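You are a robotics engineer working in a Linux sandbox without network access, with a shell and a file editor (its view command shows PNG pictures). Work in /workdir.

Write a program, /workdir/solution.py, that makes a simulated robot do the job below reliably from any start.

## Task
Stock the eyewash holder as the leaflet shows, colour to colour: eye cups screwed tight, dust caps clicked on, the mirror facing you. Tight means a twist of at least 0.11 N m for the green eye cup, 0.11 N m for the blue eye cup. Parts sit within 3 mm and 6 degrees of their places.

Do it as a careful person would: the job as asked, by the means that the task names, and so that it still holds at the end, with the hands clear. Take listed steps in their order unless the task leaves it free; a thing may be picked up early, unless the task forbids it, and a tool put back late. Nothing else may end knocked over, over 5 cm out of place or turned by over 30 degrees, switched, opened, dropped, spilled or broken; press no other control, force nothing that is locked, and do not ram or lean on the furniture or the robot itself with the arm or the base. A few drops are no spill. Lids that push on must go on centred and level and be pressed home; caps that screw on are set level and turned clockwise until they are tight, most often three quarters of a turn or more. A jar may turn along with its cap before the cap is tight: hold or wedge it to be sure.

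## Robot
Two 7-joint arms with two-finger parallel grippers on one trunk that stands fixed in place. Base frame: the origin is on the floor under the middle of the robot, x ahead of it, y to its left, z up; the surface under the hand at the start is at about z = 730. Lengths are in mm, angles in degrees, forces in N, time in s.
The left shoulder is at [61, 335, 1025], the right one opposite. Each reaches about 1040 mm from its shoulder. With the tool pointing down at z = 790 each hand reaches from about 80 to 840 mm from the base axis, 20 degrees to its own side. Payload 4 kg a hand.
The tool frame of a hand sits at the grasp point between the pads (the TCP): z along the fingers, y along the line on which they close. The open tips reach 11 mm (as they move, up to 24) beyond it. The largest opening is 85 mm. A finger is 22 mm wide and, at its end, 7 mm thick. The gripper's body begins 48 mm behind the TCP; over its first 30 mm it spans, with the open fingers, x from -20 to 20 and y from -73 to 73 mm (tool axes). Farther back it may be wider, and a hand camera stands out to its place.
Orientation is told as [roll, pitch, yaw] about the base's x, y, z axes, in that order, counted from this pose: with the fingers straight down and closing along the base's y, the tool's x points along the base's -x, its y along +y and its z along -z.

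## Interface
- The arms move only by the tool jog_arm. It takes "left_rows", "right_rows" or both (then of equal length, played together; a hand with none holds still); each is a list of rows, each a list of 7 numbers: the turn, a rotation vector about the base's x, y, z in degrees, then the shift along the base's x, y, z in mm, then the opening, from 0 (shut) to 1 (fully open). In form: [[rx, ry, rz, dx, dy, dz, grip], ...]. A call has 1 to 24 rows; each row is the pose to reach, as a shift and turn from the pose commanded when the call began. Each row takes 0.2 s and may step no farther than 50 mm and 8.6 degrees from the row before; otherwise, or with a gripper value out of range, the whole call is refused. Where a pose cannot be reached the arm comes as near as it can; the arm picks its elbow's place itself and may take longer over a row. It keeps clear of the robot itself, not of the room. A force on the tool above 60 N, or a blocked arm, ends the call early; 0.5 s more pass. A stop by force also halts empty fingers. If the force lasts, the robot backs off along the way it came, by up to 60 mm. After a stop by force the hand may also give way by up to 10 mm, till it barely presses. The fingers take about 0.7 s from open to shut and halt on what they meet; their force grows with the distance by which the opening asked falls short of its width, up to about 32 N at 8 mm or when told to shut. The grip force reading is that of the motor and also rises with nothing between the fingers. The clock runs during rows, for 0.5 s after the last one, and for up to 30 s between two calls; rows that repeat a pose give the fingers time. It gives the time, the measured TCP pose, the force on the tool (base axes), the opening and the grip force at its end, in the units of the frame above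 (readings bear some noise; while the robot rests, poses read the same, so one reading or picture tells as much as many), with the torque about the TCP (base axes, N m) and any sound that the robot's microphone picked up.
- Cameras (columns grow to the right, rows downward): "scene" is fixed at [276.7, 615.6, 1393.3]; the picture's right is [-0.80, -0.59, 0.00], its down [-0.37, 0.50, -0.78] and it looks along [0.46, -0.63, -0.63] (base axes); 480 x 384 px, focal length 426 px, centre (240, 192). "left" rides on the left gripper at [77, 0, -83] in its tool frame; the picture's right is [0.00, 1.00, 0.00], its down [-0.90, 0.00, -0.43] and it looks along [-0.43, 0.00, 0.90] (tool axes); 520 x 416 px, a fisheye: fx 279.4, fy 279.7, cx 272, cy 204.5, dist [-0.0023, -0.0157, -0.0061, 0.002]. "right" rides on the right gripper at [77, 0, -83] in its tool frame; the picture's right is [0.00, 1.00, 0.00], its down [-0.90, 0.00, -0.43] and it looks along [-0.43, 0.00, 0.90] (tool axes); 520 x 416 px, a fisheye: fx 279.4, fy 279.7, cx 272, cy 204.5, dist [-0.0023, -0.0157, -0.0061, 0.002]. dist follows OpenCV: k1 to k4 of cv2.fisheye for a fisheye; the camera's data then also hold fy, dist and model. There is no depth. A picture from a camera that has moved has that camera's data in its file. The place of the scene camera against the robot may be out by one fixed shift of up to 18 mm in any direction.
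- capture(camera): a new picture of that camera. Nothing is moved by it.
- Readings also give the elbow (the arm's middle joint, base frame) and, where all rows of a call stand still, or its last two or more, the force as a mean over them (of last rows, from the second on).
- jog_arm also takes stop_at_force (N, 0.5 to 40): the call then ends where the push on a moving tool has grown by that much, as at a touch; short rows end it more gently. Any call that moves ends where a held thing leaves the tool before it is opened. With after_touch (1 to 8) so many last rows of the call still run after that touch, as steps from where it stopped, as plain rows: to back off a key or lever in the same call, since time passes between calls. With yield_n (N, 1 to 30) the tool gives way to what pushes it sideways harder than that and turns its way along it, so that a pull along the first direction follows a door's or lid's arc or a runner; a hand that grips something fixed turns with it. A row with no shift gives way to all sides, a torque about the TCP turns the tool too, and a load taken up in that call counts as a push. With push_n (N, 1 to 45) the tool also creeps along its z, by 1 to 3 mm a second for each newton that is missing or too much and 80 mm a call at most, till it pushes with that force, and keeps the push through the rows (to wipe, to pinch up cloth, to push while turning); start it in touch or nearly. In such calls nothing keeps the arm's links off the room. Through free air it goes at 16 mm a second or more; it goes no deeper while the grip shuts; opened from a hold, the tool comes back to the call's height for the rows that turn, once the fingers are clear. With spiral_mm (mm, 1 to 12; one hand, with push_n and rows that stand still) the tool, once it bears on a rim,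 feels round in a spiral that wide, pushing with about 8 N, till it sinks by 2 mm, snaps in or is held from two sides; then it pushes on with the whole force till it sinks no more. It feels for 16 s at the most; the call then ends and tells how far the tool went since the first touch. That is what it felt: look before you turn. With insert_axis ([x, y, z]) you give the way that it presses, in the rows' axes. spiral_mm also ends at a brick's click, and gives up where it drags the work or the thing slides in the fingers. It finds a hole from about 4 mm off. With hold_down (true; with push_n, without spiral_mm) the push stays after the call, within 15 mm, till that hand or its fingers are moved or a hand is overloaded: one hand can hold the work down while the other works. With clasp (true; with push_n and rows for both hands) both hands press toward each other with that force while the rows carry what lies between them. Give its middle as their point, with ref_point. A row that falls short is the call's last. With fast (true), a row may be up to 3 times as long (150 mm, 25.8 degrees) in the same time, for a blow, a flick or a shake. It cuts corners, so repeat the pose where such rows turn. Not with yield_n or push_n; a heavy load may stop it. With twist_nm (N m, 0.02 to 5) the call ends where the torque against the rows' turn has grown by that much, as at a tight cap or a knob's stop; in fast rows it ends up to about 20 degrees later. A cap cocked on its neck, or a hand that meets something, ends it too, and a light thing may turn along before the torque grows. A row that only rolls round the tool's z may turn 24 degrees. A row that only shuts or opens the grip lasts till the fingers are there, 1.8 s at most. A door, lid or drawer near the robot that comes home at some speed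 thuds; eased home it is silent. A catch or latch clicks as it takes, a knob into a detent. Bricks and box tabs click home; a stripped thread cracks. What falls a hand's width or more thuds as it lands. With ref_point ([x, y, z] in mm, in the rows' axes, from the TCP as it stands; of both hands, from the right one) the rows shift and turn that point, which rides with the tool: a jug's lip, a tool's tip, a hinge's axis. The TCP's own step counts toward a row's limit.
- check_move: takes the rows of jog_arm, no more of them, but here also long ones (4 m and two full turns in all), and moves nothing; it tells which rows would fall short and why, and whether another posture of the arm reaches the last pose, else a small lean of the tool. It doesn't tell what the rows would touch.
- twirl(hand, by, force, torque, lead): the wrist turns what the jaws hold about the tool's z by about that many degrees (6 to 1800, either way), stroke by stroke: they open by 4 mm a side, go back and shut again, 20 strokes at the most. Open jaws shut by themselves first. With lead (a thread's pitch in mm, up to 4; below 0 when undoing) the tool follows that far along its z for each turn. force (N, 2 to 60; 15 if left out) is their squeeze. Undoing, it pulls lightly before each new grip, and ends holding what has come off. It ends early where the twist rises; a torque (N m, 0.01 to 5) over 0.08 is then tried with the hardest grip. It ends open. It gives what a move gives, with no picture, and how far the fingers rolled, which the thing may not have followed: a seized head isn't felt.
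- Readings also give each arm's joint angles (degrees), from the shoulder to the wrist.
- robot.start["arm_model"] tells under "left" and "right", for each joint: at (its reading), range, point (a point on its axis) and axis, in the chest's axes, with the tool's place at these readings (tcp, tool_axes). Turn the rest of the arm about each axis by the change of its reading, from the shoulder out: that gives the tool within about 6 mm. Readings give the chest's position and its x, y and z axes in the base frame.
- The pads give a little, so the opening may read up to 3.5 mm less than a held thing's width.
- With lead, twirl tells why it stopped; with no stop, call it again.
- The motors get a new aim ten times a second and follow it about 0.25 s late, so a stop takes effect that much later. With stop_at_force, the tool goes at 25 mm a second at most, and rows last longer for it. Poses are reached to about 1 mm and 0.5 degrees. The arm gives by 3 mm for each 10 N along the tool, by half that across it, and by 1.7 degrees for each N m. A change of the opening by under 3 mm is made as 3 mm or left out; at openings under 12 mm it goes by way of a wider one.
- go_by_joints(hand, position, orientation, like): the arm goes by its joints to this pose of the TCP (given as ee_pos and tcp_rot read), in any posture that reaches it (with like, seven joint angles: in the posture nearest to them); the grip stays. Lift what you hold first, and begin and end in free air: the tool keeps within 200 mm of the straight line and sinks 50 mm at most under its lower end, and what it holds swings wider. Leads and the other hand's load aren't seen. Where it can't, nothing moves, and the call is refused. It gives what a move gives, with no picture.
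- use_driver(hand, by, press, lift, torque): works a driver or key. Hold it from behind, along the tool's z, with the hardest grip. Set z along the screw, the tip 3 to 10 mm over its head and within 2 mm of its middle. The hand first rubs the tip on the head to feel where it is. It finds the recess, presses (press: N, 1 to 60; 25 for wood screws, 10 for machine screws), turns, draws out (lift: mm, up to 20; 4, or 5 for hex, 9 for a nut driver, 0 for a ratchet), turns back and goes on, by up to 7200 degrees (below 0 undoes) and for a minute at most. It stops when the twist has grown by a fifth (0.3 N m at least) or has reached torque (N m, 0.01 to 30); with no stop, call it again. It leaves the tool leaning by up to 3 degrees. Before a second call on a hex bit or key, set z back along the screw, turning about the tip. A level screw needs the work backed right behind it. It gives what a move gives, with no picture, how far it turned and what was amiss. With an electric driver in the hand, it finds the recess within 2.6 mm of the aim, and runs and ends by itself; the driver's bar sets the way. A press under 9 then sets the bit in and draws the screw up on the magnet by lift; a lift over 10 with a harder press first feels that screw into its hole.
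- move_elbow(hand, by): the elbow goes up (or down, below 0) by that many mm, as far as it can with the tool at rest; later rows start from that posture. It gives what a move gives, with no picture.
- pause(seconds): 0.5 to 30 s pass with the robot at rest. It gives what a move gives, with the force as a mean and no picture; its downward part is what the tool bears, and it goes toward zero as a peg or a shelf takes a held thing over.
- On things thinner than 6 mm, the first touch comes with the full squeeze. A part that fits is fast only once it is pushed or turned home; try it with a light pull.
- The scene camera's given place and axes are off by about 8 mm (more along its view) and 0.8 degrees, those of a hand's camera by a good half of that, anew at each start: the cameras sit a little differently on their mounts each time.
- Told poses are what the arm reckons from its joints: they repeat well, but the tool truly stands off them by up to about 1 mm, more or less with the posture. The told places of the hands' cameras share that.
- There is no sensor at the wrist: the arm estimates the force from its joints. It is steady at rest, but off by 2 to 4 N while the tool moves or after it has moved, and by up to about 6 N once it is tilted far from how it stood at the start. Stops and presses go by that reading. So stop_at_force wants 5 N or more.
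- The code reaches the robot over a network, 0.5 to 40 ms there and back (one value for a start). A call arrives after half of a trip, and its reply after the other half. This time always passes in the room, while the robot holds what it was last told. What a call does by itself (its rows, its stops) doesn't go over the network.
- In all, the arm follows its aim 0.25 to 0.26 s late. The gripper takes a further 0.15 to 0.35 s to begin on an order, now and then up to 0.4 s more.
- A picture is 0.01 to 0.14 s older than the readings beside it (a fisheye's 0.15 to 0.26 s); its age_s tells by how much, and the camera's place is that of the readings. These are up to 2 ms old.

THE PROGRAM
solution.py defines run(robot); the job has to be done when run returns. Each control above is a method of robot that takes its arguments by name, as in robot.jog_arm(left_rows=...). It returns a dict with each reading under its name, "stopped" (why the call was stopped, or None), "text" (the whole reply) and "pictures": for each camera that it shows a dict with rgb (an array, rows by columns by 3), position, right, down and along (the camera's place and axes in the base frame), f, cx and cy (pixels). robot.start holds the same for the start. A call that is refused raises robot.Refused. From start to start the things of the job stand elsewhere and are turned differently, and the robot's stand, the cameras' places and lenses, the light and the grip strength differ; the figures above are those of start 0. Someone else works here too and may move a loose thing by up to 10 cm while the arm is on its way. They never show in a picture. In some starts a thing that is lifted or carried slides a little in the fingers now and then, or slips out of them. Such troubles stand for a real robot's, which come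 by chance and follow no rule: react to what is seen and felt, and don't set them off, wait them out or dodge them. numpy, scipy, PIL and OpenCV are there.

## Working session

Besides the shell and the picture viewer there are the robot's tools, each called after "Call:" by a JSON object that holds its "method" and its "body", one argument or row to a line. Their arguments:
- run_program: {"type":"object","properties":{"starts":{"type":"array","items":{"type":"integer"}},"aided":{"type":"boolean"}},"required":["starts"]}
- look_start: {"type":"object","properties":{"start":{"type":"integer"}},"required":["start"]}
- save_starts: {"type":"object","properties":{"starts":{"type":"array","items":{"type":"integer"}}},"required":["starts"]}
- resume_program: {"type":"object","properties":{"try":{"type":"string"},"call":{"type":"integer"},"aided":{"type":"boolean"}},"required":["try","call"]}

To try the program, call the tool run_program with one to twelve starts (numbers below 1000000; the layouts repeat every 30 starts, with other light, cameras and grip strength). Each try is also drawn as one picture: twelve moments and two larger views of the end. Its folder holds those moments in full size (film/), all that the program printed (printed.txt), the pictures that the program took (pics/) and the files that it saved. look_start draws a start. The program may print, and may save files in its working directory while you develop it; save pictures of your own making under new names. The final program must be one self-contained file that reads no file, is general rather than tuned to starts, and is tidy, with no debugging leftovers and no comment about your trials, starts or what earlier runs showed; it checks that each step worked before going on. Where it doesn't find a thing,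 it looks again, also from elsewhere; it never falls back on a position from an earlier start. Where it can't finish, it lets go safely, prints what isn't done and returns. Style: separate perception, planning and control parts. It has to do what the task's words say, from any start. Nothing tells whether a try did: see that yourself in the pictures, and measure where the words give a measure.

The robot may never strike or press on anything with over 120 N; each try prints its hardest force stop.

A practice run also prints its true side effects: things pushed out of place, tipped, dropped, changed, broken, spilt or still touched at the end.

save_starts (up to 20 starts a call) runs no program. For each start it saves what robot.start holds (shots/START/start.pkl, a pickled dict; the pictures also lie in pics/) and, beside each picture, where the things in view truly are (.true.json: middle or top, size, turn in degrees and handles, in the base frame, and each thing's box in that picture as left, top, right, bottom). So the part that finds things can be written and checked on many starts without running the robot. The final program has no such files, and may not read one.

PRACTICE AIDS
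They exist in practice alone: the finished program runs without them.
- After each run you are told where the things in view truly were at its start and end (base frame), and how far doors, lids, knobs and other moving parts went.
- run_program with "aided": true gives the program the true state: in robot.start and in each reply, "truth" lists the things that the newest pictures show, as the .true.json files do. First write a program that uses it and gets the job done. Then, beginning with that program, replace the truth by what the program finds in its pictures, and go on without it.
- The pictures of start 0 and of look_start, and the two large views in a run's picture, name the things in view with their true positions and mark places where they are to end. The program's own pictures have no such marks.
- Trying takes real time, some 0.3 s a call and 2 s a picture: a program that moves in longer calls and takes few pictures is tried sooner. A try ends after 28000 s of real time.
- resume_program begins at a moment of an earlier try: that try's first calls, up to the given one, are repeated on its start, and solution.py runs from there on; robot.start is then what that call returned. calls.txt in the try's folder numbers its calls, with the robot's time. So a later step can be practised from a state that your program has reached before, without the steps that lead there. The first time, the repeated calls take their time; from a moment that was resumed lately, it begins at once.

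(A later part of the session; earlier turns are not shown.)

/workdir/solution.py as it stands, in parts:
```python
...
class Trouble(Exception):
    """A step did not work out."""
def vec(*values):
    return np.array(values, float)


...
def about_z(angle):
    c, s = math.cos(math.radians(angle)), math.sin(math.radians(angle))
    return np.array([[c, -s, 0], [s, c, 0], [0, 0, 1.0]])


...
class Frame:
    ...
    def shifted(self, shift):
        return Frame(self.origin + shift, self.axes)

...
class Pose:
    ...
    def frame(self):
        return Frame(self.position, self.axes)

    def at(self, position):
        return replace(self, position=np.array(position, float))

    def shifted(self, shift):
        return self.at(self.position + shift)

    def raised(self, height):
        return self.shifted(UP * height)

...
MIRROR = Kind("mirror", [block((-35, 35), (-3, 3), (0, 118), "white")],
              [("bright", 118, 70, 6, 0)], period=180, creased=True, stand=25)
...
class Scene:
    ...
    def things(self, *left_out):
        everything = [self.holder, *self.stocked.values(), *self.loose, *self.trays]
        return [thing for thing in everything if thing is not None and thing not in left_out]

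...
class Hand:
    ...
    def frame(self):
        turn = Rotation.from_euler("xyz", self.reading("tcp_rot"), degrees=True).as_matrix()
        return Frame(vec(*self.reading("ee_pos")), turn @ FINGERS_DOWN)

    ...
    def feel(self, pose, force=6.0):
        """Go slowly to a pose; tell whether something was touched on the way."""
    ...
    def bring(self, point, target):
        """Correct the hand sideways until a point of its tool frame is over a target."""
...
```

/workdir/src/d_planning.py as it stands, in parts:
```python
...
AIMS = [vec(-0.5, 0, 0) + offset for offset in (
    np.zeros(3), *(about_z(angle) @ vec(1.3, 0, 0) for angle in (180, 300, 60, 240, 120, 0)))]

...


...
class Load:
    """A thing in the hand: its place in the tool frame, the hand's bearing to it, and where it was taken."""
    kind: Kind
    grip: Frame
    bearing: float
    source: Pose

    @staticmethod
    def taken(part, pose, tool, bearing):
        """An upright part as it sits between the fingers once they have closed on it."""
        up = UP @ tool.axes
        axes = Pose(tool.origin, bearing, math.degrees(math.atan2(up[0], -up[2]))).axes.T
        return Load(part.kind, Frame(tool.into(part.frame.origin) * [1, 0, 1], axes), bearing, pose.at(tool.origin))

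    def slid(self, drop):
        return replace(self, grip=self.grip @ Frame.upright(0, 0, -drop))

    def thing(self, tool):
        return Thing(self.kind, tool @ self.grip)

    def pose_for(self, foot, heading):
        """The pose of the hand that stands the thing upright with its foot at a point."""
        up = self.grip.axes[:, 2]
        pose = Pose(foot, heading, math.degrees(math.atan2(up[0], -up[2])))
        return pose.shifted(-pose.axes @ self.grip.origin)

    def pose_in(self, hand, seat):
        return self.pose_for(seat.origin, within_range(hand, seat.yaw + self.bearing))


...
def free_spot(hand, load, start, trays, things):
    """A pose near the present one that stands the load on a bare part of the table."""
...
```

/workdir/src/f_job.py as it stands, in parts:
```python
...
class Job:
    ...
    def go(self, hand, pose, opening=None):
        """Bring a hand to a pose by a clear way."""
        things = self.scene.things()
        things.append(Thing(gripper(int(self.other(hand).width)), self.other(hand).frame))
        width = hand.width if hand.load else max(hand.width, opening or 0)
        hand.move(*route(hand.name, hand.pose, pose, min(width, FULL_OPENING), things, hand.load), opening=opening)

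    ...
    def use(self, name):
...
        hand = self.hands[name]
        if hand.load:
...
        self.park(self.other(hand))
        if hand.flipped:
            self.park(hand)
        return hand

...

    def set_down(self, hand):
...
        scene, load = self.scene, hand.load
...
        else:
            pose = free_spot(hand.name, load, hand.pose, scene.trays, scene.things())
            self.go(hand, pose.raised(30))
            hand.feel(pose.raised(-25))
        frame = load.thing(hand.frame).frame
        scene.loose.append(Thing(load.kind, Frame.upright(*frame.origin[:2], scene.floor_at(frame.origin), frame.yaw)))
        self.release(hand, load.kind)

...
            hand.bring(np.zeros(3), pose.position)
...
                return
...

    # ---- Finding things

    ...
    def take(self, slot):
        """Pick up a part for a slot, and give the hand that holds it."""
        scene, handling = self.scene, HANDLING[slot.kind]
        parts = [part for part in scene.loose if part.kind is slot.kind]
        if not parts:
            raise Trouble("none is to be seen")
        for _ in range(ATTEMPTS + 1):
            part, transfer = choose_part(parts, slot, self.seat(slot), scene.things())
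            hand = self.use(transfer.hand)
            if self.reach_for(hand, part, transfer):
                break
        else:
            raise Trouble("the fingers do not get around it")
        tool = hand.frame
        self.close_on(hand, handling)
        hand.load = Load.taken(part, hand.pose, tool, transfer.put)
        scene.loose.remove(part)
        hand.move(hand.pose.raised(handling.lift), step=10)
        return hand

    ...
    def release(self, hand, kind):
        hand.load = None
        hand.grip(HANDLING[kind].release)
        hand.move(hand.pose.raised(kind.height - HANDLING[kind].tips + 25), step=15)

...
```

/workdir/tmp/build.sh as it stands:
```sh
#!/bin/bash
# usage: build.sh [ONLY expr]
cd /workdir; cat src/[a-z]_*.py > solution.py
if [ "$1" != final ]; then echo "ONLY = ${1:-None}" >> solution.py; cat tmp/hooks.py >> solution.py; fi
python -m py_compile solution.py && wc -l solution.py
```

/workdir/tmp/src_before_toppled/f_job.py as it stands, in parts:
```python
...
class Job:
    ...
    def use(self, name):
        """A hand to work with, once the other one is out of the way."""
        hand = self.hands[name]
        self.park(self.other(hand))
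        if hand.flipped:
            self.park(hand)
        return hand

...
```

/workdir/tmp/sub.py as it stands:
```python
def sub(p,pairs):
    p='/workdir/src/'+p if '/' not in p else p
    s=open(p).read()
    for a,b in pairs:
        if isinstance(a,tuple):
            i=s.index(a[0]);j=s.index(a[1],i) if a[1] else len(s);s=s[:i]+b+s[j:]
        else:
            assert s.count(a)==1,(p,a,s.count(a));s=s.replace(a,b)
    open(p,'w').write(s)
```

```bash
cd /workdir && for s in 631 637 650 664 673 688; do echo == $s; n=$(grep -n "choose mirror" runs/035_start$s/log.txt | head -1 | cut -d: -f1); sed -n "$n,$((n+32))p" runs/035_start$s/log.txt | grep -E "feel|TRUE|PRINT|CALL|grip" | cut -c1-150 | head -14; done; head -20 runs/035_start664/log.txt | cut -c1-200; grep on_rim runs/035_*/log.txt | cut -c1-250
```

```text
== 631
[42 t=76 v8]   feel left False target [659.2 403.9 864.4] at [658.7 405.1 863.5] F [0.6, -0.5, 0.8]
[49 t=82 v9]   grip left 0.0 -> 5.9
[53 t=88 v10]   TRUE mirror off(tool) [-0.2 -0.   5.2] dz -5.2 tilt 0 w 5.9
[57 t=92 v11]   TRUE mirror off(tool) [-0.3 -0.7  5.2] dz -5.2 tilt 0 w 5.9
[63 t=98 v11]   feel left True target [629.6  21.6 862.2] at [629.1  20.6 935.1] F [0.4, 0.1, 0.9]
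[67 t=102 v12]   TRUE mirror off(tool) [-0.6 -0.3  4.6] dz -4.6 tilt 0 w 5.9
[73 t=108 v12]   feel left True target [630.7  21.6 862.2] at [631.1  21.2 934.7] F [-0.9, 0.8, 0.1]
[74 t=109 v12] PRINT mirror: it does not go in.
[75 t=111 v12]   feel left False target [631.1  21.2 987.2] at [630.6  21.9 988.2] F [0.1, 1.4, -3.1]
[77 t=116 v12]   feel left True target [734.2 120.2 835.2] at [733.9 121.2 864.9] F [0.3, 0.6, 0.1]
[78 t=117 v12]   grip left 18 -> 18.1
[104 t=148 v19]   feel left False target [733.3 125.2 862.2] at [733.2 124.6 861.5] F [0.0, 0.1, 0.9]
[108 t=151 v20]   grip left 0.0 -> 5.9
[112 t=157 v21]   TRUE mirror off(tool) [ 0.9 -0.4  0.4] dz -0.2 tilt 0 w 5.9
== 637
[40 t=80 v8]   feel left False target [608.3 271.8 866.2] at [608.6 272.2 866.7] F [-0.5, -1.9, -0.2]
[47 t=87 v9]   grip left 0.0 -> 6.0
[51 t=93 v10]   TRUE mirror off(tool) [-0.6 -1.5  0.4] dz -0.5 tilt 1 w 6.0
[54 t=96 v11]   TRUE mirror off(tool) [-1.4 -0.7 -0.6] dz 0.3 tilt 1 w 6.0
[60 t=102 v11]   feel left True target [629.7 -60.7 864.9] at [630.  -60.5 933. ] F [-0.1, -1.8, 1.1]
[64 t=107 v12]   TRUE mirror off(tool) [-0.9 -0.1 -0.5] dz 0.3 tilt 0 w 6.0
[67 t=110 v12]   feel left True target [630.1 -60.9 864.9] at [631.  -60.6 932.9] F [-1.3, -1.3, 0.6]
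[68 t=111 v12] PRINT mirror: it does not go in.
[69 t=114 v12]   feel left False target [631.  -60.6 989.9] at [630.1 -60.6 989.7] F [-0.9, -2.0, -0.7]
[71 t=119 v12]   feel left True target [720.4  18.9 837.9] at [720.1  19.8 862.9] F [-1.1, 0.5, 0.3]
[72 t=120 v12]   grip left 18 -> 18.0
[102 t=158 v20]   feel left False target [451.4 255.8 866.2] at [451.5 255.6 866. ] F [-1.3, -2.2, -0.2]
[109 t=164 v21]   grip left 0.0 -> 0.0
== 650
[45 t=84 v9]   feel left False target [608.2 236.1 866.2] at [608.1 236.3 865.1] F [-2.2, -0.8, -0.2]
[48 t=87 v10]   grip left 0.0 -> 6.0
[52 t=93 v11]   TRUE mirror off(tool) [ 0.3 -1.5 -0.4] dz 0.5 tilt 1 w 6.0
[55 t=96 v12]   TRUE mirror off(tool) [ 0.2 -0.8 -0.2] dz 0.2 tilt 1 w 6.0
[61 t=102 v12]   feel left True target [631.8 -90.3 864. ] at [632.2 -90.  931.7] F [0.4, 1.8, -0.1]
[65 t=107 v13]   TRUE mirror off(tool) [ 0.3 -0.4  0.2] dz -0.1 tilt 0 w 6.0
[71 t=113 v13]   feel left True target [633.1 -89.4 864. ] at [632.9 -89.9 931.7] F [-2.9, -1.6, -2.4]
[72 t=114 v13] PRINT mirror: it does not go in.
[73 t=117 v13]   feel left False target [632.9 -89.9 989. ] at [632.8 -89.7 989.5] F [-3.5, -2.7, 0.4]
[75 t=122 v13]   feel left True target [722.9  18.6 837. ] at [722.7  19.1 861.3] F [-2.5, -1.4, -1.2]
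[76 t=123 v13]   grip left 18 -> 18.0
[99 t=153 v20] PRINT mirror: no hand can bring it to its place.
[100 t=157 v20]   feel left False target [722.7  23.  952.8] at [721.8  22.5 951.4] F [-2.3, -2.5, -3.2]
[122 t=185 v26] PRINT mirror: no hand can bring it to its place.
== 664
[72 t=119 v15]   feel left False target [758.  341.7 866.2] at [758.4 341.9 865.8] F [0.0, -1.0, -0.9]
[79 t=124 v16]   grip left 0.0 -> 5.9
[83 t=131 v17]   TRUE mirror off(tool) [0.6 1.1 0.2] dz -0.1 tilt 1 w 5.9
[86 t=134 v18]   TRUE mirror off(tool) [0.3 0.5 0.1] dz -0.0 tilt 1 w 5.9
[90 t=138 v18]   feel left True target [631.2 -13.6 864.7] at [631.9 -14.5 932.2] F [0.9, -1.0, -0.8]
[94 t=143 v19]   TRUE mirror off(tool) [ 0.4  0.6 -0.8] dz 0.9 tilt 1 w 5.9
[100 t=149 v19]   feel left True target [632.  -15.3 864.7] at [632.6 -14.4 932.7] F [0.5, -0.7, 0.7]
[101 t=150 v19] PRINT mirror: it does not go in.
[102 t=152 v19]   feel left False target [632.6 -14.4 989.7] at [631.6 -15.  989.1] F [1.0, -0.8, -2.2]
[104 t=157 v19]   feel left True target [734.8  63.1 837.7] at [734.5  63.5 862.3] F [0.8, 0.0, 0.9]
[105 t=158 v19]   grip left 18 -> 18.0
[138 t=197 v27]   feel right False target [ 537.7 -269.6  864.4] at [ 537.9 -268.8  864.2] F [0.9, 0.1, -0.8]
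[142 t=200 v28]   grip right 0.0 -> 0.0
[143 t=201 v28]   grip right 26 -> 26.0
== 673
[41 t=79 v8]   feel left False target [661.7 247.4 866.2] at [661.2 247.  866.2] F [0.9, -0.6, 0.0]
[48 t=85 v9]   grip left 0.0 -> 6.1
[49 t=87 v9] CALL jog_arm stopped in row 5 (left hand): the held thing left the tool; the commanded pose is now the measured one None
[49 t=87 v9] PRINT mirror: it slipped out of the fingers.
[50 t=89 v9]   feel left False target [661.7 247.8 943.8] at [661.4 247.8 944. ] F [0.6, -0.8, -3.0]
[75 t=123 v16]   feel left False target [668.6 237.9 866.2] at [668.2 237.3 866.3] F [0.0, -1.3, -0.6]
[82 t=129 v17]   grip left 0.0 -> 6.5
[86 t=135 v18]   TRUE mirror off(tool) [-0.   0.1  2.8] dz -2.7 tilt 1 w 6.1
[89 t=138 v19]   TRUE mirror off(tool) [0.  0.8 3.6] dz -3.5 tilt 1 w 6.1
[95 t=144 v19]   feel left True target [628.9 -76.5 864.1] at [629.3 -76.7 934.7] F [-0.1, 0.1, -0.8]
[99 t=149 v20]   TRUE mirror off(tool) [-0.4  1.6  3.2] dz -3.2 tilt 1 w 6.1
[105 t=157 v20]   feel left True target [629.8 -75.8 864.1] at [627.6 -75.8 873.2] F [-2.1, 0.4, 0.5]
[106 t=159 v20]   grip left 18 -> 18.0
[109 t=161 v21] PRINT The mirror is in place.
== 688
[46 t=82 v9]   feel left False target [708.7 195.4 866.8] at [709.6 196.3 866.9] F [0.8, -2.1, -0.3]
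[50 t=85 v10]   grip left 0.0 -> 5.9
[54 t=91 v11]   TRUE mirror off(tool) [-1.4 -0.2  3. ] dz -3.3 tilt 1 w 5.9
[57 t=94 v12]   TRUE mirror off(tool) [-1.7  0.2  3.5] dz -3.9 tilt 1 w 5.9
[60 t=98 v12]   feel left True target [ 628.9 -125.5  865.1] at [ 629.5 -125.   937.5] F [0.7, 0.3, 0.2]
[65 t=102 v13]   TRUE mirror off(tool) [-1.3  0.2  2.7] dz -3.0 tilt 1 w 5.9
[71 t=108 v13]   feel left True target [ 630.2 -123.5  865.1] at [ 630.2 -123.6  936.8] F [0.0, -0.2, -1.1]
[72 t=109 v13] PRINT mirror: it does not go in.
[73 t=112 v13]   feel left False target [ 630.2 -123.6  990.1] at [ 630.1 -124.   990.8] F [1.5, 0.0, -3.3]
[75 t=116 v13]   feel left True target [728.6 -37.7 838.1] at [729.1 -37.8 873.3] F [-0.4, -2.0, -1.5]
[76 t=117 v13]   grip left 18 -> 18.0
[104 t=154 v20]   feel left False target [635.3 148.5 866.8] at [636.3 149.7 867. ] F [2.0, -0.5, 1.2]
[111 t=159 v21]   grip left 0.0 -> 0.0
[112 t=160 v21]   grip left 26 -> 25.9
[1 t=8 v-1]   posture left
[2 t=17 v-1]   posture right
[11 t=28 v2] calibrate 3 [ 3.3 -1.7 -4.1  0.1  0.3 -0.6] score 0.91
[20 t=38 v5] calibrate 3 [0.7 2.9 2.4 0.  0.4 0.5] score 0.89
[20 t=38 v5] survey [('holder', [672.0, -48.0], -15, 1.0), ('mirror', [759.0, 338.0], -82, 0.71), ('eye pad pack', [699.0, 325.0], -82, 0.8), ('eye pad pack', [650.0, -352.0], -98, 0.74), ('tray', [67
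[24 t=49 v6]   follow holder True score 0.64 sight 0.77 [671.9 -47.3 730. ] d [0.1 0.6] yaw -15.1
[26 t=52 v6]   feel left False target [683.3  12.1 837.8] at [682.8  10.6 837.1] F [2.4, 0.2, -0.1]
[27 t=54 v6]   grip left 0.0 -> 0.0
[28 t=55 v6]   grip left 34 -> 34.1
[29 t=56 v6] PRINT turning the holder: the fingers closed on 0 mm instead of 8.
[30 t=58 v6]   feel left False target [683.3  12.1 927.8] at [683.3  10.4 927.5] F [1.8, 0.7, -0.1]
[50 t=82 v12] survey [('holder', [624.0, 37.0], -13, 1.0), ('mirror', [759.0, 338.0], -82, 0.71), ('eye pad pack', [699.0, 325.0], -82, 0.8), ('eye pad pack', [650.0, -352.0], -98, 0.74), ('tray', [67
[54 t=87 v13]   follow holder True score 0.64 sight 0.77 [623.6  36.7 730. ] d [-0.3 -0. ] yaw -13.5
[56 t=91 v13]   feel left False target [633.9  96.9 837.8] at [633.1  96.8 838.1] F [1.3, 0.4, -0.7]
[57 t=92 v13]   grip left 0.0 -> 8.1
[61 t=103 v13]   feel left False target [640.9 -12.6 834.8] at [642.4 -12.5 838.5] F [2.6, 0.7, -3.4]
[62 t=105 v13]   grip left 34 -> 33.5
[66 t=110 v14]   follow holder True score 0.79 sight 0.95 [582.  -16.5 730. ] d [0.3 0.9] yaw -89.6
[66 t=110 v14] choose mirror [758.6 338.  734. ] Transfer(hand='left', pitch=12, take=0, put=0, cost=10.976381058536273)
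[70 t=116 v15]   follow eye pad pack True score 0.74 sight 1.00 [698.7 325.  734. ] d [ 0.1 -0.3] yaw -81.8
runs/035_start631/log.txt:[213 t=271 v40]   on_rim False [('0.76 0.53', array([0.4, 0.5])), ('0.26 0.90', array([ 3.7, -3.4]))] [([537.0, 135.0, 769.0], 0), ([542.0, -325.0, 765.0], 0)]
runs/035_start631/log.txt:[258 t=321 v48]   on_rim False [('0.77 0.81', array([-0.4, -0.3])), ('0.33 0.90', array([-0.1,  2.6]))] [([536.0, 134.0, 769.0], 0), ([535.0, -89.0, 769.0], 1)]
runs/035_start637/log.txt:[253 t=334 v53]   on_rim False [('0.83 0.73', array([-1.2, -0.3])), ('0.35 0.89', array([-1.6,  2. ]))] [([536.0, 47.0, 771.0], 0), ([575.0, -408.0, 765.0], 0)]
runs/035_start637/log.txt:[305 t=399 v63]   on_rim True [('0.48 0.84', array([ 4.7, -2.7])), ('0.84 0.87', array([3.1, 0.2]))] [([536.0, 47.0, 769.0], 0), ([539.0, -176.0, 795.0], 0)]
runs/035_start637/log.txt:[352 t=470 v74]   on_rim False [('0.92 0.75', array([-1.1, -0.2])), ('0.32 0.90', array([-1.6, -1.2]))] [([536.0, 47.0, 769.0], 0), ([535.0, -176.0, 769.0], 0)]
runs/035_start650/log.txt:[233 t=318 v48]   on_rim False [('0.63 0.68', array([-0.7,  0.2])), ('0.37 0.90', array([-1.8,  1.1]))] [([536.0, 17.0, 769.0], 0), ([606.0, -456.0, 765.0], 0)]
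runs/035_start650/log.txt:[280 t=370 v56]   on_rim False [('0.71 0.74', array([ 0.3, -0.8])), ('0.33 0.89', array([-0.1, -2.6]))] [([536.0, 17.0, 769.0], 0), ([538.0, -206.0, 769.0], 1)]
runs/035_start664/log.txt:[291 t=378 v59]   on_rim False [('0.86 0.57', array([-0.1, -0.1])), ('0.46 0.90', array([-0.2, -3. ]))] [([536.0, 95.0, 769.0], 0), ([650.0, -353.0, 765.0], 0)]
runs/035_start664/log.txt:[339 t=432 v67]   on_rim False [('0.83 0.75', array([ 0.7, -0.9])), ('0.31 0.91', array([-0.1,  2.3]))] [([536.0, 95.0, 769.0], 0), ([538.0, -130.0, 769.0], 1)]
runs/035_start673/log.txt:[194 t=266 v37]   on_rim False [('0.60 0.81', array([-0.8,  0.8])), ('0.23 0.91', array([-0.5,  1.9]))] [([535.0, 33.0, 770.0], 0), ([608.0, -441.0, 765.0], 0)]
runs/035_start673/log.txt:[241 t=319 v45]   on_rim False [('0.59 0.82', array([-0.8,  0.9])), ('0.29 0.89', array([-0.2, -4.6]))] [([535.0, 33.0, 769.0], 0), ([535.0, -190.0, 769.0], 0)]
```

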